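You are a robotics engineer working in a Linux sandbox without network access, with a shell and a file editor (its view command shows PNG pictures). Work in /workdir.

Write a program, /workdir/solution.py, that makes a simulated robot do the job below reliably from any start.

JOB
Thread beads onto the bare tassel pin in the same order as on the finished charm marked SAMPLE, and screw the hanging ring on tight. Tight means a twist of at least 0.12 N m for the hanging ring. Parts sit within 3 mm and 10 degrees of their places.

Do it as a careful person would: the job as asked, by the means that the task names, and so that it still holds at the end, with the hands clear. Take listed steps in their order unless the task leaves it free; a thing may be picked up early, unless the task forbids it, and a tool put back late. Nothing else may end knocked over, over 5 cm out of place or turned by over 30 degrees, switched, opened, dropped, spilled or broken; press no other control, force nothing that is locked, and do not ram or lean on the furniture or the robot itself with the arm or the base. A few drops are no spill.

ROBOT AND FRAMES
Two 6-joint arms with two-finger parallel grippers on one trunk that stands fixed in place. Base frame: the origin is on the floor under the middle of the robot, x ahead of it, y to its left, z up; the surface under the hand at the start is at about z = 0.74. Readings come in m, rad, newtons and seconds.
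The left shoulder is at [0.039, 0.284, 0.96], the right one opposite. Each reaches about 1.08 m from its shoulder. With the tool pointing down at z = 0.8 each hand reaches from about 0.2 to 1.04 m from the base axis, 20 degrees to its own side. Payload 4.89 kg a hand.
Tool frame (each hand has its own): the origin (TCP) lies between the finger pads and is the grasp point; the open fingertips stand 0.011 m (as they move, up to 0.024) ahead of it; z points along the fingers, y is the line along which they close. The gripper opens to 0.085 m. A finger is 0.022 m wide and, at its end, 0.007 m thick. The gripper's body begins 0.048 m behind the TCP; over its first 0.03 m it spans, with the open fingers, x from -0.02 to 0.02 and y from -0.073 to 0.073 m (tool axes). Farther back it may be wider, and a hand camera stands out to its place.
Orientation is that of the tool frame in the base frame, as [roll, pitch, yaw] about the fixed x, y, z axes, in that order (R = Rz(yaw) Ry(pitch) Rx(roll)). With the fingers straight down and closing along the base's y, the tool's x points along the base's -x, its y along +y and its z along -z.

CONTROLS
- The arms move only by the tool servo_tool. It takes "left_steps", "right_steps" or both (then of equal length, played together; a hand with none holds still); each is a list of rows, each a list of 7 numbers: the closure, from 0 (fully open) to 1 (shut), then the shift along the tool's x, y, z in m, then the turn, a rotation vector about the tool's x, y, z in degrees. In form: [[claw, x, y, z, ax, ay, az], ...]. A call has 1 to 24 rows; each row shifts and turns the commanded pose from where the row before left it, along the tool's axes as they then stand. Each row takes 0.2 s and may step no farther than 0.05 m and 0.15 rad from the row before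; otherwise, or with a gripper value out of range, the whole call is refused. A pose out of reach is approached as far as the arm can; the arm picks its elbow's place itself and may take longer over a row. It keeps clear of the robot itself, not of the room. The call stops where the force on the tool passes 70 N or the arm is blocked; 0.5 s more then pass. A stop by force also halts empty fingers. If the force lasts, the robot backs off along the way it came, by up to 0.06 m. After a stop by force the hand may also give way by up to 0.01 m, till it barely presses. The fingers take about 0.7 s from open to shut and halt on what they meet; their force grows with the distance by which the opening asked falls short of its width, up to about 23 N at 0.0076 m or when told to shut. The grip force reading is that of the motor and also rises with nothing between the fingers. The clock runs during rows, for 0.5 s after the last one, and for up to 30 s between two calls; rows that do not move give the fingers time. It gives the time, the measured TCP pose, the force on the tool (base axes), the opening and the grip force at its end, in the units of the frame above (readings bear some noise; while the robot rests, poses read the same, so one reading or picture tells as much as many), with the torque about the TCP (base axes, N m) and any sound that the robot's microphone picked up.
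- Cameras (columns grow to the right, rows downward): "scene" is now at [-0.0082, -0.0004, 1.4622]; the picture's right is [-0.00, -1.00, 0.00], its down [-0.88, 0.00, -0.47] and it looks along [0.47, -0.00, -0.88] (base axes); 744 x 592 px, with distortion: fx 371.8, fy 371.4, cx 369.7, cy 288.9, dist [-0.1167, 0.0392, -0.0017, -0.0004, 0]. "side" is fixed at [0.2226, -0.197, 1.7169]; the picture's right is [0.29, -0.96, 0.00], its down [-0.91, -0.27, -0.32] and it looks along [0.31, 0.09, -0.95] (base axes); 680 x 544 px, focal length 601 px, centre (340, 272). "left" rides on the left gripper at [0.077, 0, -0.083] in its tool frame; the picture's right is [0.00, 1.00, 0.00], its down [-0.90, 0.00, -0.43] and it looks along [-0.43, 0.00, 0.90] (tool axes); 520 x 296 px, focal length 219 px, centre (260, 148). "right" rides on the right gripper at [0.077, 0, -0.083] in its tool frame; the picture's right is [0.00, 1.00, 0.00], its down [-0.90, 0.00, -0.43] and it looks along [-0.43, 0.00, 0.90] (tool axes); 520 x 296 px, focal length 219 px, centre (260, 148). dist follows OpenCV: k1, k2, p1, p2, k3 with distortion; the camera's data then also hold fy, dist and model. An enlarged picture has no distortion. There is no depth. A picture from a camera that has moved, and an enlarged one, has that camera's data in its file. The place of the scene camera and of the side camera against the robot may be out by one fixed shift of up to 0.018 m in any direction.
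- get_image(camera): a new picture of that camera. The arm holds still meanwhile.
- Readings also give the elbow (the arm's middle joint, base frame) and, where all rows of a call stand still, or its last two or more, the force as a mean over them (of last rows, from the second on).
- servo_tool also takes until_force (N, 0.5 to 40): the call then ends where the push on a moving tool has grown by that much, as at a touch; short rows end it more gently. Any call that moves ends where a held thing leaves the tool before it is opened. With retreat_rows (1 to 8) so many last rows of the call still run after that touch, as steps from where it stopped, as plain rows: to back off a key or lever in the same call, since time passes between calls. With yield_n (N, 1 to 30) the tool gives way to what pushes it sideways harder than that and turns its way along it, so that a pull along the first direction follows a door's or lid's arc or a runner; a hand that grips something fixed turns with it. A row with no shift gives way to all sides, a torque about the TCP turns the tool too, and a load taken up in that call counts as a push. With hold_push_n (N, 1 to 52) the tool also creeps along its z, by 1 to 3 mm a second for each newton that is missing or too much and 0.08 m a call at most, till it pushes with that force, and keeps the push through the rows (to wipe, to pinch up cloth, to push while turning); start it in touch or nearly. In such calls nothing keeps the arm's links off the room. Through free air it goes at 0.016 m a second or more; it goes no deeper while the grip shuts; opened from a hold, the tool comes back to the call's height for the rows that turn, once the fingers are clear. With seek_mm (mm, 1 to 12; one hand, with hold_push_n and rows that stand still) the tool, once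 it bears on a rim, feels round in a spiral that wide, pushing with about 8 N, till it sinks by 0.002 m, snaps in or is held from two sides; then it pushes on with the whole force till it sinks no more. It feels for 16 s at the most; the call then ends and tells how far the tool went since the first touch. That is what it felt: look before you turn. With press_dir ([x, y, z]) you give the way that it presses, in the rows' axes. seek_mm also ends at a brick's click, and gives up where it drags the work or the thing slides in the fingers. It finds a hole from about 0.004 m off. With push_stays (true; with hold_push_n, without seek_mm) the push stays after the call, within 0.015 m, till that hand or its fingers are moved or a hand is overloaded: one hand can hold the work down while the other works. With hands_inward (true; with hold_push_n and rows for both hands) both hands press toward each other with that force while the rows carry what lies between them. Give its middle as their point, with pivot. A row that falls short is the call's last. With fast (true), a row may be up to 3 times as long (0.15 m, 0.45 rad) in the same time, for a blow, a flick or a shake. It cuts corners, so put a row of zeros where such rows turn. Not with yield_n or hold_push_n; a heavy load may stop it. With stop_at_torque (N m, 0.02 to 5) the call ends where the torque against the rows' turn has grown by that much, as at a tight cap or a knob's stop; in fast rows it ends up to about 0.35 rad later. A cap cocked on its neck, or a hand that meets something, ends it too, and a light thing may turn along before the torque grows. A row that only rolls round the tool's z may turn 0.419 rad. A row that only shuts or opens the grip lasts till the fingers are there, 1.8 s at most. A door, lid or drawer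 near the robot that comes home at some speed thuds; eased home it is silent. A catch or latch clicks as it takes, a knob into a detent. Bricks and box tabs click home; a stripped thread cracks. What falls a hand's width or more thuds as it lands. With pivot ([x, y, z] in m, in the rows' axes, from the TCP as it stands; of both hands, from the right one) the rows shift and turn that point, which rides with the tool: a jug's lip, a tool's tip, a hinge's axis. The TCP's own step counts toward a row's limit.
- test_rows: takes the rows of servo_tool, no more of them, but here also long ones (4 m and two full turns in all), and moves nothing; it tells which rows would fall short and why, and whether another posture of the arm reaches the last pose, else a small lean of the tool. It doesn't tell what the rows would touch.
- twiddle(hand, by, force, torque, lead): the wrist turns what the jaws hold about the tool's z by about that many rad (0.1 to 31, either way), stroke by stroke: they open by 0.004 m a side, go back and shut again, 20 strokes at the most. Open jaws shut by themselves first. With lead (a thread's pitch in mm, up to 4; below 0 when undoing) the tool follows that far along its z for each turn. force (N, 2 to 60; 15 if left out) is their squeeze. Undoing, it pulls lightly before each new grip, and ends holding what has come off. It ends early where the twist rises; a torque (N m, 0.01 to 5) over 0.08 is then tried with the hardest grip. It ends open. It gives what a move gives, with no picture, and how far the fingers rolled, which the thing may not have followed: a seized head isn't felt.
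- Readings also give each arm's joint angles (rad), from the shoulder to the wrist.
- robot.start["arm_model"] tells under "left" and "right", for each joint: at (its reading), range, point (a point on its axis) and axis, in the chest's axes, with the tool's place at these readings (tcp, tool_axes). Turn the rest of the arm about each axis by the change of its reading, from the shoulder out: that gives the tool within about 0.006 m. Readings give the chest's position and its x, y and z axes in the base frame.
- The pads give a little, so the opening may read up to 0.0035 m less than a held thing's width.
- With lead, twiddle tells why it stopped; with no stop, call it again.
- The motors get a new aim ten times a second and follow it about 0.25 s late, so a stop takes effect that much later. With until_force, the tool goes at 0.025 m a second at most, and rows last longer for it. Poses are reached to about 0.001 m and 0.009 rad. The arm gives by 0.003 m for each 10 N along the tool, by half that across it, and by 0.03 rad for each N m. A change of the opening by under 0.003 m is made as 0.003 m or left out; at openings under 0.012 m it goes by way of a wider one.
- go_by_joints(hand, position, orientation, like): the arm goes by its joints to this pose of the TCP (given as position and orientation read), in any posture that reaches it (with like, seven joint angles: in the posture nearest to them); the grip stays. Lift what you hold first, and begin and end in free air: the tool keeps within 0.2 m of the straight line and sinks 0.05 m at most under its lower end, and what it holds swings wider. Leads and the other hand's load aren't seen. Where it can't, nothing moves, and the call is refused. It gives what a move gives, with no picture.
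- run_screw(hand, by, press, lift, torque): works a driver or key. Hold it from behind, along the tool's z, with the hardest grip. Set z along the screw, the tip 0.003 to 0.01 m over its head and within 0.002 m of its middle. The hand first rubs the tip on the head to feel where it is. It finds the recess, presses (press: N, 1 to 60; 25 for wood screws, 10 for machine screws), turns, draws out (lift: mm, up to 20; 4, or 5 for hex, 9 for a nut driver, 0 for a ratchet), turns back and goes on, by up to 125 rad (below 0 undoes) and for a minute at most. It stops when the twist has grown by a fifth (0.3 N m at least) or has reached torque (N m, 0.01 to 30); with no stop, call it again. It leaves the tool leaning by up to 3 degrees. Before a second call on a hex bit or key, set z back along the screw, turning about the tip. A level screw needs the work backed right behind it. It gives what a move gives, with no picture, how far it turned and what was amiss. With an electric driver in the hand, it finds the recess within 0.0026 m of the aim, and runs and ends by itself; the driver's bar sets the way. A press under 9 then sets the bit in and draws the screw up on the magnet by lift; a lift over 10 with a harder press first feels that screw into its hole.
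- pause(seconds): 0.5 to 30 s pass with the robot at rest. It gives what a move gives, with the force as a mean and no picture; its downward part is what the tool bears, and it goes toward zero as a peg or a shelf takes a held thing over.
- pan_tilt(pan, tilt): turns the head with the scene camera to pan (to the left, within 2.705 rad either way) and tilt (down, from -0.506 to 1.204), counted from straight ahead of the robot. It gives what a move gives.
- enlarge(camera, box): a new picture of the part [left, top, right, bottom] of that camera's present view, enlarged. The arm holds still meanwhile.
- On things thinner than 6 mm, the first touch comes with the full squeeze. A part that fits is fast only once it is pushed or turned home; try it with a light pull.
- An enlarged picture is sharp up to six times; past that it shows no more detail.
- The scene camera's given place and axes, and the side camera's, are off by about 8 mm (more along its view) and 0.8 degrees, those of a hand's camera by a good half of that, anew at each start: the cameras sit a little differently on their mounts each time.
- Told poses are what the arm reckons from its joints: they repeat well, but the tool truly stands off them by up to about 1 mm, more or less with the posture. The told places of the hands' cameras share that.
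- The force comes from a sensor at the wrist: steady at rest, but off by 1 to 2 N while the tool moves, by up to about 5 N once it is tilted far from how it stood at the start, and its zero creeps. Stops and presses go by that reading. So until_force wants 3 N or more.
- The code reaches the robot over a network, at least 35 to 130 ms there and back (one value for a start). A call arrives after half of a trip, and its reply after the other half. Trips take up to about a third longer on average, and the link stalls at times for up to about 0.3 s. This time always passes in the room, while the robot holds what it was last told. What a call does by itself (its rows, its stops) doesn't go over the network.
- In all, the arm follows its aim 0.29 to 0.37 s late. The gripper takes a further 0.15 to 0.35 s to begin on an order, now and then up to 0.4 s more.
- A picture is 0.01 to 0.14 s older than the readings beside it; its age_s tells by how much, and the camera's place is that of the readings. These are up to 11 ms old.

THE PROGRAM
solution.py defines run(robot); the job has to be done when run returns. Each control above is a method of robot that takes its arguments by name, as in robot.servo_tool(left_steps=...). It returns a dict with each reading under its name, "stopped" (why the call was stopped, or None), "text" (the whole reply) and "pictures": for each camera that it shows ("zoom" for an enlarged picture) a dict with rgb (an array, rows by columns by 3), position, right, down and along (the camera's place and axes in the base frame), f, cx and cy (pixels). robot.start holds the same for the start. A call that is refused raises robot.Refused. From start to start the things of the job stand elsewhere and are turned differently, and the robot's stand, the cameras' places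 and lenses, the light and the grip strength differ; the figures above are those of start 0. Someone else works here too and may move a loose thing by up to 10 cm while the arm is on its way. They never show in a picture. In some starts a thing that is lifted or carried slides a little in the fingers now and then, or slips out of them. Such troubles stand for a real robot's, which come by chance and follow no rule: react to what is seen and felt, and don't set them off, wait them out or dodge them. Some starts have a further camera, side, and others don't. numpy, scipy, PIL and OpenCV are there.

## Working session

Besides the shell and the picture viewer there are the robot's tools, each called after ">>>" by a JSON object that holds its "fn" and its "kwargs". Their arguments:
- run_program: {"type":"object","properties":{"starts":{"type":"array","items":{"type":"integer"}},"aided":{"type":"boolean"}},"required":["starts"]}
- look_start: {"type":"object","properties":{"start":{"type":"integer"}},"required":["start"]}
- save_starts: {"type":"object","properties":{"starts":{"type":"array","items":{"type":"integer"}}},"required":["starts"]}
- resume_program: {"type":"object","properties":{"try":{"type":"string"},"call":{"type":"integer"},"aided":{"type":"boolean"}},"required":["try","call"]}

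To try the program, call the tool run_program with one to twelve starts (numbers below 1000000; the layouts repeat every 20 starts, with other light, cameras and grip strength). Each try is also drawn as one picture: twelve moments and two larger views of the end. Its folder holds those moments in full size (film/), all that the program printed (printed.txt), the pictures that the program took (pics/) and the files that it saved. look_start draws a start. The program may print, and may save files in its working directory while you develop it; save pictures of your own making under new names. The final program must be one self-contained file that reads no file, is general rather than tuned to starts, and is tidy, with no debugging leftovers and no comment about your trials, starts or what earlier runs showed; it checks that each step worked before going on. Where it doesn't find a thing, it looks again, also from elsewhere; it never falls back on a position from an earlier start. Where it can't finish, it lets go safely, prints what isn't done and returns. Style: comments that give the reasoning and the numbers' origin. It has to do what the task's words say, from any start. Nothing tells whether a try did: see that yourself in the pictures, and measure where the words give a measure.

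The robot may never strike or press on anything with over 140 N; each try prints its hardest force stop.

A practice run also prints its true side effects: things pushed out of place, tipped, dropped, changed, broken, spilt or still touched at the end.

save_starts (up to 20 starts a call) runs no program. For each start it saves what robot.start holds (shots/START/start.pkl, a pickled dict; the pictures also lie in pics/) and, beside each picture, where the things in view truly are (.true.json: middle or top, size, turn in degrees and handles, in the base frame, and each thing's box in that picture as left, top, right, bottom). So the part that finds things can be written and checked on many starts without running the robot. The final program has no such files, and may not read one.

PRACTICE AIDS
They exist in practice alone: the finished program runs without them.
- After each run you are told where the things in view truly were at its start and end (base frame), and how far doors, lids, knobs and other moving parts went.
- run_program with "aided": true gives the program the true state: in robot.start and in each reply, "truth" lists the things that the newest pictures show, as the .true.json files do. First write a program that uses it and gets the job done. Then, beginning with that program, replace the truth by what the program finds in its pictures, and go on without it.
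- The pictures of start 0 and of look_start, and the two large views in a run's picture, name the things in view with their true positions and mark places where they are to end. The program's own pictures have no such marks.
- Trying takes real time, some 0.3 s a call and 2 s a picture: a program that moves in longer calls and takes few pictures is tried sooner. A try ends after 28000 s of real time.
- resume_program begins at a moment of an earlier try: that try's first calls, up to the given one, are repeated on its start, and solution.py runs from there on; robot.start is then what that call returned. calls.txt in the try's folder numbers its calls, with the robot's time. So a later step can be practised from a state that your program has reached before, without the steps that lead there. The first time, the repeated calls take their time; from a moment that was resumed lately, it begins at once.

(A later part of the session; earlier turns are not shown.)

```bash
cd /workdir; cat dev/parts/00_head* dev/parts/10_geometry* dev/parts/20_pictures* dev/parts/25_parts*
```

```text
"""Thread the beads onto the tassel pin in the sample's order and screw the hanging ring on."""
import copy
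from collections import Counter
from dataclasses import dataclass
from functools import cached_property, partial
from itertools import islice

import cv2
import numpy as np
from scipy.spatial.transform import Rotation, Slerp

X, Y, Z = np.eye(3)
MM, DEG = 0.001, np.pi / 180

DESK = 0.74         # height of the desk, as stated
OPEN = 0.0852       # the gap that the fully open fingers read
MARGIN = 0.025      # room kept on free moves: model errors of 5 mm plus cut corners


class Trouble(Exception):
    """A step did not work."""


class Hopeless(Trouble):
    """Trying again would not help."""


# ---------------------------------------------------------------- geometry

def turn(vector):
    """Rotation matrices for rotation vectors."""
    return Rotation.from_rotvec(vector).as_matrix()


def angle(R):
    """How far rotation matrices turn."""
    return np.arccos(np.clip((np.trace(R, axis1=-2, axis2=-1) - 1) / 2, -1, 1))


def length(v):
    return np.linalg.norm(v, axis=-1)


def unit(v):
    return v / np.maximum(length(v), 1e-12)[..., None]


def dot(a, b):
    return (a * b).sum(-1)


def heading(yaw):
    """Level unit vectors."""
    return np.stack([np.cos(yaw), np.sin(yaw), np.zeros_like(yaw)], -1)


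def bearing(v):
    """The yaw of a vector."""
    return np.arctan2(v[..., 1], v[..., 0])


def swing(a, b):
    """The least rotation that takes the direction a to b."""
    return turn(unit(np.cross(a, b)) * np.arccos(np.clip(dot(a, b), -1, 1))[..., None])


def grid(*axes):
    """Every combination of the given values, one flat array for each axis."""
    return [values.ravel() for values in np.meshgrid(*axes, indexing="ij")]


def line(start, goal):
    """Poses along a straight move, close enough together to check for collisions."""
    (p, R), (q, S) = start, goal
    spin = Rotation.from_matrix(R.T @ S).as_rotvec()
    share = np.linspace(0, 1, 2 + int(max(length(q - p) / 0.008, length(spin) / 0.04)))[:, None]
    return p + share * (q - p), R @ turn(share * spin)


def join(*parts):
    """Chain paths, outlines or sets of balls, which all are pairs of arrays."""
    return np.concatenate([a for a, _ in parts]), np.concatenate([b for _, b in parts])


class Block:
    """An obstacle: a box with rounded edges. Without width it is a rod or a ball."""

    def __init__(self, origin, axes, low, high, radius=0.0):
        low, high = np.asarray(low, float), np.asarray(high, float)
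        self.centre, self.axes = origin + axes @ (low + high) / 2, axes
        self.half, self.radius = (high - low) / 2, radius

    @classmethod
    def rod(cls, a, b, radius):
        along = unit(b - a)
        return cls(a, swing(Z, along), (0, 0, 0), (0, 0, length(b - a)), radius)

    def distance(self, points):
        outside = np.maximum(np.abs((points - self.centre) @ self.axes) - self.half, 0)
        return np.sqrt(np.einsum("...i,...i", outside, outside)) - self.radius


def nearest(blocks, points):
    """The distance of each point from the nearest block."""
    least = np.full(points.shape[:-1], np.inf)
    for block in blocks:
        least = np.minimum(least, block.distance(points))
    return least


def in_sight(blocks, eyes, points):
    """Whether no block stands between an eye and a point; either may be many."""
    reach = np.arange(0.012, 0.42, 0.008)[:, None]  # nothing on the desk is higher than 0.27 m
    span = (eyes - points)[..., None, :]
    probes = points[..., None, :] + unit(span) * np.minimum(reach, length(span)[..., None])
    return nearest(blocks, probes).min(-1) > 0.004


# ---------------------------------------------------------------- pictures

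def pick(image, uv):
    """An image's values at any array of pixel places."""
    flat = np.asarray(uv, np.float32).reshape(-1, 2)
    sheet = np.resize(flat, (len(flat) // 1024 + 1, 1024, 2))  # remap wants a 2-D map
    values = cv2.remap(image, sheet, None, cv2.INTER_LINEAR, borderMode=cv2.BORDER_REPLICATE)
    return values.reshape(sheet.size // 2, -1)[:len(flat)].reshape(np.shape(uv)[:-1] + image.shape[2:])


def tint(rgb):
    """Colours as log ratios red/green and blue/green, which light and shade leave alone, and
    a log lightness that counts for less."""
    log = np.log(np.asarray(rgb, np.float32) + 4)
    return np.stack([log[..., 0] - log[..., 1], log[..., 2] - log[..., 1], 0.4 * log.mean(-1)], -1)


class View:
    """A picture with the pinhole camera that took it: its eye, and axes right, down, along."""

    def __init__(self, picture, eye, axes):
        self.rgb, self.f = picture["rgb"], picture["f"]
        self.centre = np.array([picture["cx"], picture["cy"]]) - 0.5
        self.eye, self.axes = eye, axes

    def within(self, p, R):
        """The same view, told in the frame of a pose."""
        view = copy.copy(self)
        view.eye, view.axes = (self.eye - p) @ R, R.T @ self.axes
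        return view

    def project(self, points):
        seen = (points - self.eye) @ self.axes
        return seen[..., :2] / np.maximum(seen[..., 2:], 1e-3) * self.f + self.centre

    def ray(self, uv):
        xy = (uv - self.centre) / self.f
        return np.concatenate([xy, np.ones_like(xy[..., :1])], -1) @ self.axes.T

    def at_height(self, uv, z):
        """Where pixels' rays meet a level plane."""
        ray = self.ray(uv)
        return self.eye + ray * (z - self.eye[2]) / ray[..., 2:]

    def inside(self, uv, border=2):
        return ((uv > border) & (uv < np.array(self.rgb.shape[1::-1]) - 1 - border)).all(-1)

    @cached_property
    def edges(self):
        """The colour gradient's tensor (xx - yy, 2 xy, xx + yy), scaled so that 1 stands well
        above the picture's grain. The root evens out light and dark parts."""
        image = cv2.GaussianBlur(np.sqrt(self.rgb.astype(np.float32) + 8), (0, 0), 1.0)
        gx, gy = cv2.Sobel(image, cv2.CV_32F, 1, 0), cv2.Sobel(image, cv2.CV_32F, 0, 1)
        xx, xy, yy = dot(gx, gx), dot(gx, gy), dot(gy, gy)
        return np.dstack([xx - yy, 2 * xy, xx + yy]) / (6 * np.median(xx + yy) + 1e-6)

    def across(self, uv, normal):
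        """The strength of edges that lie across a normal, and that of all edges there."""
        edge, (nu, nv) = pick(self.edges, uv), np.moveaxis(normal, -1, 0)
        return edge[..., 0] * (nu * nu - nv * nv) + edge[..., 1] * 2 * nu * nv, edge[..., 2]

    def agreement(self, uv, normal):
        """1 on a clear edge that runs as expected, 0 on none, -1 on one that crosses it."""
        strength, total = self.across(uv, normal)
        return strength / (total + 1)

    def trace(self, outline, t, R):
        """The points of a body's outline that are in the picture, their pixels and normals.
        An outline gives points and tangents in the body's frame for an eye in that frame."""
        points, tangents = outline((self.eye - t) @ R)
        points = t + points @ R.T
        uv = self.project(points)
        run = unit(self.project(points + 1e-4 * tangents @ R.T) - uv)
        keep = self.inside(uv)
        return points[keep], uv[keep], run[keep, ::-1] * (-1, 1)


def matches(views, outline, t, R, shifts):
    """How well a body's outline agrees with the edges in the views, up to 1, for each shift."""
    scores = []
    for view in views:
        points, _, normal = view.trace(outline, t, R)
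        scores.append(view.agreement(view.project(points + shifts[:, None]), normal))
    scores = np.concatenate(scores, 1)
    return scores.sum(1) / max(scores.shape[1], 20)


def match(views, outline, t, R):
    return matches(views, outline, t, R, np.zeros((1, 3)))[0]


def search(views, outline, t, R, shifts):
    """The place that matches best among many near t."""
    return t + shifts[matches(views, outline, t, R, shifts).argmax()]


def lattice(step, *spans):
    """Shifts on a grid, out to the given vectors and their opposites."""
    counts = [np.linspace(-1, 1, 2 * int(np.ceil(length(span) / step)) + 1) for span in spans]
    return np.stack(grid(*counts), -1) @ np.array(spans)


def fit(views, outline, t0, R0, slack, reaches=(6, 4, 3, 2, 1.5, 1.5)):
    """Draw a body's outline onto the edges of the views, and give its pose and its match.

    Each outline point looks along its normal for an edge, within ever fewer pixels, and a
    robust least-squares step moves the body. slack says how far it may plausibly be off:
    three shifts and three turns, along and about the axes of the views' frame."""
    change, prior = np.zeros(6), 1 / np.square(slack)
    for reach in reaches:
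        t, R = t0 + change[:3], turn(change[3:]) @ R0
        slopes, misses, weights = [], [], []
        for view in views:
            points, uv, normal = view.trace(outline, t, R)
            if len(uv) == 0:
                continue
            offset = np.arange(-reach - 0.5, reach + 0.51, 0.5)
            strength, _ = view.across(uv[:, None] + offset[:, None] * normal[:, None], normal[:, None])
            strength = np.log1p(np.maximum(strength, 0))
            left, middle, right = strength[:, :-2], strength[:, 1:-1], strength[:, 2:]
            worth = (((middle >= left) & (middle > right)) * np.minimum(middle, 2.5)
                     * np.exp(-0.5 * (offset[1:-1] / reach) ** 2))
            best = np.arange(len(uv)), worth.argmax(1)
            bend = np.minimum(left[best] - 2 * middle[best] + right[best], -1e-6)
            misses.append(offset[1:-1][best[1]] + np.clip((left - right)[best] / bend / 4, -0.25, 0.25))
            weights.append(np.minimum(worth[best], 1))
            seen = (points - view.eye) @ view.axes
            slope = np.c_[normal, -dot(normal, seen[:, :2]) / seen[:, 2]] @ view.axes.T * view.f / seen[:, 2:]
            slopes.append(np.c_[slope, np.cross(points - t, slope)])
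        if not slopes:
            break
        slope, miss, weight = map(np.concatenate, (slopes, misses, weights))
        step = np.zeros(6)
        for _ in range(4):
            # The 4 allows for neighbouring points erring together.
            heavy = slope.T * weight / (1 + (3 * (miss - slope @ step) / reach) ** 2) / 4
            step = np.linalg.solve(heavy @ slope + np.diag(prior), heavy @ miss - prior * change)
        change += step
    t, R = t0 + change[:3], turn(change[3:]) @ R0
    return t, R, match(views, outline, t, R)


def segments(pairs, step):
    """Points and tangents along straight edges."""
    parts = []
    for a, b in np.asarray(pairs, float):
        count = max(2, int(length(b - a) / step))
        parts.append((a + np.outer((np.arange(count) + 0.5) / count, b - a), np.tile(unit(b - a), (count, 1))))
    return join(*parts)


def circle(radius, height, count):
    around = np.arange(count) * 2 * np.pi / count
    return radius * heading(around) + height * Z, heading(around + np.pi / 2)


def box_edges(low, high, eye):
    """The edges of a box that can be seen from an eye."""
    ends, pairs = np.array([low, high], float), []
    for k, a, b in zip(*grid(range(3), (0, 1), (0, 1))):
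        i, j = (k + 1) % 3, (k + 2) % 3
        if (eye[i] - ends[a, i]) * (2 * a - 1) > 0 or (eye[j] - ends[b, j]) * (2 * b - 1) > 0:
            edge = ends.copy()
            edge[:, i], edge[:, j] = ends[a, i], ends[b, j]
            pairs.append(edge)
    return pairs


def silhouette(cloud, eye, count):
    """Points and tangents round a convex cloud as an eye sees it."""
    look = unit(cloud.mean(0) - eye)
    frame = swing(Z, look)
    seen = (cloud - eye) @ frame
    flat = seen[:, :2] / seen[:, 2:]
    hull = cv2.convexHull((flat * 1e3).astype(np.float32), returnPoints=False).ravel()
    hull = np.r_[hull, hull[0]]
    way = np.r_[0, np.cumsum(length(np.diff(flat[hull], axis=0)))]
    marks = (np.arange(count) + 0.5) * way[-1] / count
    k = np.searchsorted(way, marks) - 1
    run = cloud[hull[k + 1]] - cloud[hull[k]]
    return cloud[hull[k]] + run * ((marks - way[k]) / np.diff(way)[k])[:, None], unit(run)


# ---------------------------------------------------------------- beads and ring

@dataclass(frozen=True)
class Kind:
    """A kind of bead: a barrel about z with two flat faces, its middle at the origin."""
    name: str
    width: float
    height: float
    face: float     # width of the flat faces
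    colour: tuple   # its tint, with the lightness counted from that of the ground

    @cached_property
    def cloud(self):
        """Points on the surface; its profile is a circular arc."""
        bulge, half = (self.width - self.face) / 2 + 1e-6, self.height / 2
        arc = (half ** 2 + bulge ** 2) / (2 * bulge)
        return np.vstack([circle(self.width / 2 - arc + np.sqrt(arc ** 2 - z ** 2), z, 40)[0]
                          for z in np.linspace(-half, half, 9)])

    def unlike(self, tints):
        """How far tints lie from this kind's, in units of the spread between lamps and cameras.
        The strength of a colour and its lightness vary more than its hue."""
        hue = np.array([*self.colour[:2], 0])
        axes = np.array([unit(hue), np.cross(Z, unit(hue)), Z])
        return length((tints - self.colour) @ axes.T / (0.15 + 0.25 * length(hue), 0.14 + 0.04 * length(hue), 0.2))

    def outline(self, eye):
        """The silhouette and, on a face that looks toward the eye, its rim and the hole's."""
        parts = [silhouette(self.cloud, eye, 48)]
        if abs(eye[2]) - self.height / 2 > 0.2 * length(eye):
            z = np.sign(eye[2]) * self.height / 2
            parts += [circle(self.face / 2, z, 20), circle(MOUTH / 2, z, 14)]
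        return join(*parts)


class Ring(Kind):
    """The hanging ring: a cap, which is its barrel, under a loop in the x-z plane."""
    LOOP, WIRE, RISE = 8.6 * MM, 1.9 * MM, 17.7 * MM    # the loop's radii; its middle over the cap's
    SPAN = 2 * (LOOP + WIRE)

    @cached_property
    def wire(self):
        """Points along the middle of the wire, and its tangents."""
        points, tangents = (part[:, [0, 2, 1]] for part in circle(self.LOOP, 0, 32))
        return points + self.RISE * Z, tangents

    @cached_property
    def loop(self):
        """Points on the loop's outer side."""
        rims = [circle(self.LOOP + self.WIRE * np.cos(a), self.WIRE * np.sin(a), 48)[0] for a in np.linspace(-1.6, 1.6, 9)]
        return np.vstack(rims)[:, [0, 2, 1]] + self.RISE * Z

    def outline(self, eye):
        """The cap's silhouette and nearer rim and the loop's outer and inner edge, less what is hidden."""
        middle, tangents = self.wire
        edge = self.WIRE * unit(np.cross(tangents, eye - middle))
        inward = dot(edge, self.RISE * Z - middle) / (self.WIRE * self.LOOP)
        inner = np.abs(inward) > 0.25   # seen edge-on, the loop shows no opening
        points, tangents = join(silhouette(self.cloud, eye, 32), silhouette(self.loop, eye, 48),
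                                circle(self.width / 2, np.sign(eye[2]) * self.height / 2, 20),
                                ((middle + edge * np.sign(inward)[:, None])[inner], tangents[inner]))
        balls, radii = join((middle, np.full(len(middle), self.WIRE)), ([np.zeros(3)], [self.width / 2]))
        sight, toward = unit(eye - points)[:, None], balls - points[:, None]
        hidden = ((dot(toward, sight) > radii) & (length(np.cross(toward, sight)) < 0.85 * radii)).any(1)
        return points[~hidden], tangents[~hidden]


MOUTH = 6.6 * MM    # a bead's hole is 4 mm wide and opens out to this
# Sizes in mm and tints, as measured in close pictures.
KINDS = [Kind(name, width * MM, height * MM, face * MM, colour) for name, width, height, face, colour in [
    ("gold spacer", 19, 9, 16.7, (0.33, -0.88, -0.16)),
    ("red barrel", 21, 18, 16.2, (1.12, -0.33, -0.26)),
    ("long amber", 27, 30, 18.2, (0.64, -1.15, -0.1)),
    ("black disc", 23, 9, 20.3, (0.08, -0.08, -0.28)),
    ("rose quartz", 24, 20, 13.6, (0.37, -0.08, 0.1)),
    ("white disc", 23, 9, 20.3, (0.04, -0.1, 0.23)),
    ("green jade", 19, 14, 14.1, (-0.55, -0.38, -0.14)),
    ("blue barrel", 21, 18, 16.2, (-0.19, 0.52, -0.21)),
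    ("purple amethyst", 24, 20, 13.6, (0.41, 0.53, -0.15))]]
RING = Ring("hanging ring", 15 * MM, 12 * MM, 15 * MM, (0.4, -0.98, -0.23))


@dataclass(eq=False)
class Thing:
    """A bead or the ring, with its pose."""
    kind: Kind
    t: np.ndarray
    R: np.ndarray

    def balls(self):
        kind = self.kind
        if kind is RING:
            points, radii = np.outer((0, kind.RISE), Z), np.array([kind.width, kind.SPAN]) / 2
        else:
            points, radii = np.outer((-1, 1), Z) * max(kind.height - kind.face, 0) / 2, np.full(2, kind.width / 2)
        return self.t + points @ self.R.T, radii

    @property
    def middle(self):
        return self.balls()[0].mean(0)

    def blocks(self):
        return [Block.rod(point, point, radius) for point, radius in zip(*self.balls())]
```

```bash
cd /workdir; cat dev/parts/30_arm* dev/parts/40_desk* 
```

```text
# ---------------------------------------------------------------- the arms

# The hand camera as stated: its eye, and its axes right, down and along, in the tool frame.
CAMERA = np.array([0.077, 0, -0.083]), turn(-25.5 * DEG * Y) @ turn(90 * DEG * Z)
# The fingers fill the lower part of its picture, so it is aimed by a ray 13.5 degrees higher.
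GAZE = turn(-12 * DEG * Y) @ Z


def fingertip(gap):
    """How far the fingertips stand ahead of the TCP. The fingers swing on 57.5 mm links,
    which gives the stated 11 mm when open and 24 mm when shut."""
    return np.sqrt(0.0575 ** 2 - (gap / 2 - 0.0057) ** 2) - 0.033


def balls(rods):
    """Balls that fill rods, each given as (end, end, radius) in mm."""
    filled = []
    for a, b, radius in rods:
        count = 1 + int(np.ceil(length(np.subtract(b, a)) / max(1.2 * radius, 4)))
        filled.append((np.linspace(a, b, count) * MM, np.full(count, radius * MM)))
    return join(*filled)


def hand_shape(gap):
    """The gripper with its camera as balls in the tool frame. The sizes are the stated ones,
    filled out from pictures of one hand taken by the other."""
    inner, tip = gap / 2 / MM, fingertip(gap) / MM
    finger = [((-11, y, tip), (11, y, tip), 0) for y in (inner, inner + 7.5)]
    finger += [((x, inner + 4, tip - 4), (x, inner + 4, tip - 36), 4) for x in (-7, 7)]
    finger += [((0, inner + 8, tip - 15), (0, inner + 8, tip - 35), 7),
               ((0, inner + 22, tip - 46), (0, 58, -68), 13)]
    finger += [((x, inner + 14, tip - 50), (x, 22, -55), 7) for x in (-13, 13)]
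    body = [((x, -32, -58), (x, 32, -58), 10) for x in (-10, 10)]
    body += [((0, -24, -82), (0, 24, -82), 24), ((0, 0, -118), (0, 0, -160), 42),
             ((-43, 0, -102), (-43, 0, -102), 28),      # the box behind the palm
             ((82, 0, -100), (45, 0, -118), 22)]        # the camera and its bracket
    points, radii = balls(finger)
    body = [(a, b, radius + 4) for a, b, radius in body]    # the body is known less well
    return join((points, radii), (points * (1, -1, 1), radii), balls(body))


class Arm:
    """One arm: its kinematics, its way through the room, and its moves.

    A posture is (swing, lift, elbow, pitch, bend, roll): the six joints, except that the
    pitch of the wrist is counted from the level and the bend from the arm's plane."""

    # Link lengths and offsets, from arm_model.
    UPPER, FORE, SIDE, WRIST, TOOL = 0.425, 0.392, 0.134, 0.100, 0.242
    # Joint ranges, narrowed to keep off the stretched and the folded elbow and the flat wrist.
    LOW = np.array([-2.0, -1.2, 0.22, -1.2, -1.15, -3.0])
    HIGH = np.array([2.0, 1.9, 2.62, 1.65, 1.15, 3.0])

    def __init__(self, robot, name):
        self.robot, self.name = robot, name
        self.inward = 1 if name == "right" else -1
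        self.shoulder = np.array([0.06, -0.42 * self.inward, 0.96])
        self.opening = OPEN     # what the fingers were last told
        self.held = None        # the thing between them, in the tool frame
        self.grip = None        # how that thing was taken
        self.mount = CAMERA     # the camera's eye and axes in the tool frame
        self.note(robot.start)

    def note(self, reply):
        self.p = np.array(reply[self.name + "_position"])
        self.R = Rotation.from_euler("xyz", reply[self.name + "_orientation"]).as_matrix()
        self.gap = reply[self.name + "_finger_gap"]
        self.force = np.array(reply[self.name + "_contact_force"])
        self.torque = np.array(reply[self.name + "_torque"])

    @property
    def pose(self):
        return self.p, self.R

    def posture(self, p, R):
        """Inverse kinematics, elbow up as at the start. NaN where the pose is out of reach."""
        x, z = R[..., 0], R[..., 2]
        centre = p - self.TOOL * z - self.shoulder
        with np.errstate(invalid="ignore"):
            yaw = bearing(centre) - self.inward * np.arcsin(self.SIDE / length(centre[..., :2]))
            out, side = heading(yaw), heading(yaw + np.pi / 2)
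            ahead = unit(np.cross(z, side))
            wrist = centre - self.WRIST * ahead
            far, high = dot(wrist, out), wrist[..., 2]
            elbow = np.arccos((far ** 2 + high ** 2 - self.UPPER ** 2 - self.FORE ** 2)
                              / (2 * self.UPPER * self.FORE))
            lift = np.arctan2(far, high) - np.arctan2(self.FORE * np.sin(elbow),
                                                      self.UPPER + self.FORE * np.cos(elbow))
            return np.stack([yaw, lift, elbow, np.arctan2(ahead[..., 2], dot(ahead, out)),
                             np.arcsin(dot(z, side)),
                             np.arctan2(dot(np.cross(x, ahead), z), -dot(x, ahead))], -1)

    def skeleton(self, q):
        """Forward kinematics: the TCP's pose, and the links as rods (end, end, radius)."""
        out, side = heading(q[..., 0]), heading(q[..., 0] + np.pi / 2)
        lift, elbow, pitch, bend, roll = (q[..., i, None] for i in range(1, 6))
        joint = self.shoulder + self.UPPER * (np.sin(lift) * out + np.cos(lift) * Z)
        wrist = joint + self.FORE * (np.sin(lift + elbow) * out + np.cos(lift + elbow) * Z)
        ahead = np.cos(pitch) * out + np.sin(pitch) * Z
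        z = np.cos(bend) * np.cross(side, ahead) + np.sin(bend) * side
        x = np.sin(roll) * np.cross(ahead, z) - np.cos(roll) * ahead
        offset = self.inward * self.SIDE * side
        centre = wrist + offset + self.WRIST * ahead
        links = [(self.shoulder + offset, joint + offset, 0.065), (joint + offset, joint, 0.065),
                 (joint, wrist, 0.043), (wrist - 0.15 * offset, wrist + offset, 0.043),
                 (wrist + offset, centre, 0.043), (centre - 0.02 * z, centre + 0.07 * z, 0.045)]
        return centre + self.TOOL * z, np.stack([x, np.cross(z, x), z], -1), links

    def blocks(self, q=None):
        """This arm as an obstacle to the other: in a posture, or else as it stands."""
        p, R, links = self.skeleton(self.posture(*self.pose) if q is None else q)
        return [Block.rod(*link) for link in links] + [
            Block(p, R, (-0.06, -0.075, -0.17), (0.095, 0.075, 0.025))]

    def room(self, blocks, p, R, gap=None, load=None, spare=0.04):
        """For each pose, the least distance of the arm, the hand and a load from the blocks. It is
        -1 where the arm folds too near to itself, or has less than spare rad left in a joint."""
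        q = self.posture(p, R)
        able = ((q > self.LOW + spare) & (q < self.HIGH - spare)).all(-1)
        room = np.full(able.shape, -1.0)
        if not able.any():
            return room
        p, R, links = self.skeleton(q[able])
        points, radii = hand_shape(self.gap if gap is None else gap)
        if load:
            points, radii = join((points, radii), load.balls())
        hand = p[:, None] + points @ R.swapaxes(1, 2)
        share = np.linspace(0, 1, 13)[:, None]
        limbs = np.concatenate([a[:, None] + share * (b - a)[:, None] for a, b, _ in links], 1)
        thick = np.repeat([radius for _, _, radius in links], len(share))
        least = (nearest(blocks, np.concatenate([hand, limbs], 1)) - np.r_[radii, thick]).min(1)
        # The controller stops the hand about 5 cm short of the arm's own long links.
        bulk, own = radii > 0.015, slice(0, 3 * len(share))
        fold = length(hand[:, bulk, None] - limbs[:, None, own]) - radii[bulk, None] - thick[own]
        room[able] = np.where(fold.min((1, 2)) > 0.034 + spare / 10, least, -1)
        return room

    def travel(self, p, R):
        """How far the joints have to turn from here to each pose; the small ones count less."""
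        change = self.posture(p, R) - self.posture(*self.pose)
        return length(change * (1, 1, 1, 0.5, 0.5, 0.3))

    def raised(self, p, R, height):
        """The pose lifted to a height, and drawn toward the shoulder if reach demands it."""
        inward = unit((self.shoulder - p) * (1, 1, 0))
        for pull in np.arange(0, 0.3, 0.02):
            top = np.array([p[0], p[1], max(p[2], height)]) + pull * inward
            if self.posture(top, R)[2] > self.LOW[2] + 0.02:
                break
        return top, R

    def route(self, blocks, goal):
        """A clear path to a pose, or None: up, across by the joints and down, as low as will do.
        It keeps MARGIN off everything, except close to ends that are themselves tighter. Along
        a wall the elbow may stay that tight, so high paths are also tried with no more room."""
        room = partial(self.room, blocks, load=self.held, spare=0)
        ends = np.clip(room(*map(np.array, zip(self.pose, goal))), -0.02, MARGIN)
        if ends[1] < 0:
            return None
        heights = np.r_[0, DESK + np.arange(0.1, 0.66, 0.05)]
        for height, gain in [(height, 0.15) for height in heights] + [(height, 0) for height in heights[6:]]:
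            up, down = self.raised(*self.pose, height), self.raised(*goal, height)
            a, b = self.posture(*up), self.posture(*down)
            if np.isnan(a + b).any():
                continue
            across = self.skeleton(np.linspace(a, b, 2 + int(length(b - a) / 0.015)))[:2]
            p, R = join(line(self.pose, up), across, line(down, goal))
            need = (ends + gain * length((p[:, None] - p[[0, -1]])[..., :2])).min(1)
            if (room(p, R) > np.minimum(need - 2 * MM, MARGIN)).all():
                return p, R
        return None

    @staticmethod
    def waypoints(path, step, spin):
        """A path thinned to evenly spaced poses at most about step and spin apart."""
        p, R = path
        effort = np.maximum(length(np.diff(p, axis=0)) / step, angle(R[:-1].swapaxes(1, 2) @ R[1:]) / spin)
        total = np.r_[0, np.cumsum(effort + 1e-9)]
        marks = np.linspace(0, total[-1], 1 + int(np.ceil(total[-1])))[1:]
        places = np.stack([np.interp(marks, total, axis) for axis in p.T], 1)
        return list(zip(places, Slerp(total, Rotation.from_matrix(R))(marks).as_matrix()))

    def rows(self, poses):
        """The rows that lead from the present pose through these."""
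        rows = []
        for (p, R), (q, S) in zip([self.pose] + poses, poses):
            spin = Rotation.from_matrix(R.T @ S).as_rotvec(degrees=True)
            rows.append(np.r_[1 - self.opening / OPEN, (q - p) @ R, spin].tolist())
        return rows

    def able(self, path):
        """The robot's own word on whether the arm can follow a path."""
        p, R = path
        keep = np.linspace(0, len(p) - 1, 21).round().astype(int)[1:]
        reply = self.robot.test_rows(**{self.name + "_steps": self.rows(list(zip(p[keep], R[keep])))})
        return self.name + " hand would fall short" not in reply

    def play(self, rows, **options):
        """Run rows. Tells whether a touch or a twist that was asked for ended them."""
        reply = self.robot.servo_tool(**{self.name + "_steps": rows}, **options)
        self.note(reply)
        why = reply["stopped"] or ""
        if why and "asked" not in why:
            raise Trouble(f"the {self.name} arm was stopped: {why}")
        return bool(why)

    def follow(self, path, step=0.04, spin=0.13, **options):
        """Go along a path, step and spin a row. Tells whether a touch ended the move."""
        poses = self.waypoints(path, step, spin)
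        for first in range(0, len(poses), 24):
            part = poses[first:first + 24]
            if self.play(self.rows(part), **options):
                return True
            if length(self.p - part[-1][0]) > 0.006:
                raise Trouble(f"the {self.name} arm fell short")
        return False

    def straight(self, p, R=None, **options):
        return self.follow(line(self.pose, (p, self.R if R is None else R)), **options)

    def fingers(self, opening):
        """Open or shut, and wait until the fingers are there."""
        if abs(self.gap - opening) > 1.5 * MM:
            self.opening = opening
            self.play(self.rows([self.pose]))

    def view(self, point, zoom):
        """A new picture, enlarged round a point."""
        eye, axes = self.p + self.R @ self.mount[0], self.R @ self.mount[1]
        told = self.robot.start["pictures"][self.name]
        whole = np.array(told["rgb"].shape[1::-1])
        size = np.floor(whole / zoom)
        corner = np.clip(View(told, eye, axes).project(point) - size / 2, 0, whole - size).round()
        reply = self.robot.enlarge(camera=self.name, box=np.r_[corner, corner + size].astype(int).tolist())
        return View(reply["pictures"]["zoom"], eye, axes)

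    def close_up(self, point):
        """A picture that spans about 7 cm from top to bottom at a point."""
        return self.view(point, np.clip(length(self.p + self.R @ self.mount[0] - point) / 0.05, 1, 6))

    def sees(self, points):
        """Whether points in the tool frame are in the camera's field, clear of the hand and its load."""
        inner, tip = self.gap / 2, fingertip(self.gap)
        parts = [((-0.02, -0.075, -0.1), (0.02, 0.075, -0.02))]
        parts += [((-0.011, y, -0.02), (0.011, y + 0.015, tip)) for y in (inner, -inner - 0.015)]
        blocks = [Block(np.zeros(3), np.eye(3), *part) for part in parts] + (self.held.blocks() if self.held else [])
        view = View(self.robot.start["pictures"][self.name], *self.mount)
        return view.inside(view.project(points), 10) & in_sight(blocks, view.eye, points)

    def calibrate(self):
        """Find how the camera truly sits, from where it sees the open finger pads. The stated
        mount is off by several mm, more than a bead's hole allows. Tells whether that worked."""
        def views(zoom, *aims):
            return [self.view(self.p + self.R @ aim, zoom).within(self.p, self.R) for aim in aims]

        self.mount, t, R = CAMERA, np.zeros(3), np.eye(3)
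        pads = [(0.011, side * OPEN / 2, 0) for side in (-1, 1)]
        for seen, step, spans in ((views(1, np.zeros(3)), 1.5, (12, 12, 21)), (views(2.5, *pads), 0.4, (2, 2, 4))):
            t = search(seen, pad_outline, t, R, lattice(step * MM, *(CAMERA[1] * spans * MM).T))
            t, R, score = fit(seen, pad_outline, t, R, [0.01] * 6, (3, 2, 2, 1.5))
        if score > 0.65:    # a right fit matches 0.85 or better
            self.mount = R.T @ (CAMERA[0] - t), R.T @ CAMERA[1]
        return score > 0.65

    def vantages(self, blocks, target, distance, toward):
        """Poses that aim the camera at a point from a distance. The cost grows with the way there
        and with the angle to the direction toward. Gives (cost, arm, pose, eye) for each."""
        tilt, yaw, spin = grid(np.arange(0, 61, 12) * DEG, np.arange(0, 360, 30) * DEG, np.arange(0, 360, 30) * DEG)
        lean = turn(tilt[:, None] * heading(yaw))
        R = lean @ turn((spin + tilt)[:, None] * Z) @ turn(np.pi * Y) @ swing(GAZE, Z)
        eye = target + distance * lean[..., 2]
        p = eye - R @ self.mount[0]
        good = (self.room(blocks, p, R, load=self.held) > MARGIN) & ((tilt > 0) | (yaw == 0))
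        cost = 3 * length(lean[..., 2] - unit(toward)) + self.travel(p, R)
        return [(cost[i], self, (p[i], R[i]), eye[i]) for i in np.flatnonzero(good)]


# ---------------------------------------------------------------- the workplace

# A stand's boxes in mm, from its middle on the desk with x toward the back wall: base, top
# plate and the tassel's red head. These are fitted to close pictures.
STAND = np.array([[(-31.5, -44.5, 0), (31.5, 44.5, 12)], [(-19, -40, 88), (19, 40, 105)],
                  [(-11, -11, 105), (11, 11, 111.5)]]) * MM
TABS = np.array([(-12, -67, 0), (12, 67, 1.5)]) * MM    # the brass strip that screws it down
SCREWS = np.array([(-4, -61, 0), (4, 61, 4)]) * MM      # the heads of its screws
POSTS = np.array([(-10, -36, 0), (10, 36, 88)]) * MM    # two posts with the tassel between
LABEL = np.array([(-56, -42, 0), (-31, 42, 28)]) * MM   # the card SAMPLE
BOARD = np.array([(-95, -95, 0), (95, 95, 6)]) * MM     # the grey bead board
FOOT, TIP = 0.1115, 0.237                               # where the bare pin begins and ends

# The room round the pin's stand, in m and in its frame, measured in the scene pictures:
# back wall, right wall, window sill, window frame, the stationery, and the poster.
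ROOM = np.array([[(0.26, -2, -1), (1, 2, 2)], [(-2, -1, -1), (1, -0.52, 2)],
                 [(0.205, 0.05, 0.14), (1, 2, 0.2)], [(0.225, 0.07, 0.2), (1, 2, 2)],
                 [(-0.24, 0.335, 0), (1, 2, 0.05)], [(0.1, 0.48, 0), (1, 2, 0.32)]])
FREE = np.array([(-0.24, -0.52), (0.26, 0.335)])        # the desk's free top, where things lie

DESK_TOP = Block(DESK * Z, np.eye(3), (-3, -3, -1), (3, 3, 0))
# The robot's own platform and the pole of its head.
TRUNK = [Block(np.zeros(3), np.eye(3), (-0.14, -0.57, 0), (0.17, 0.57, 0.80), 0.01),
         Block.rod(np.array([-0.04, 0, 0.8]), np.array([-0.04, 0, 1.5]), 0.09)]


def stand_blocks(t, R):
    return [Block(t, R, low, high, 1 * MM) for low, high in (*STAND, POSTS)]
```

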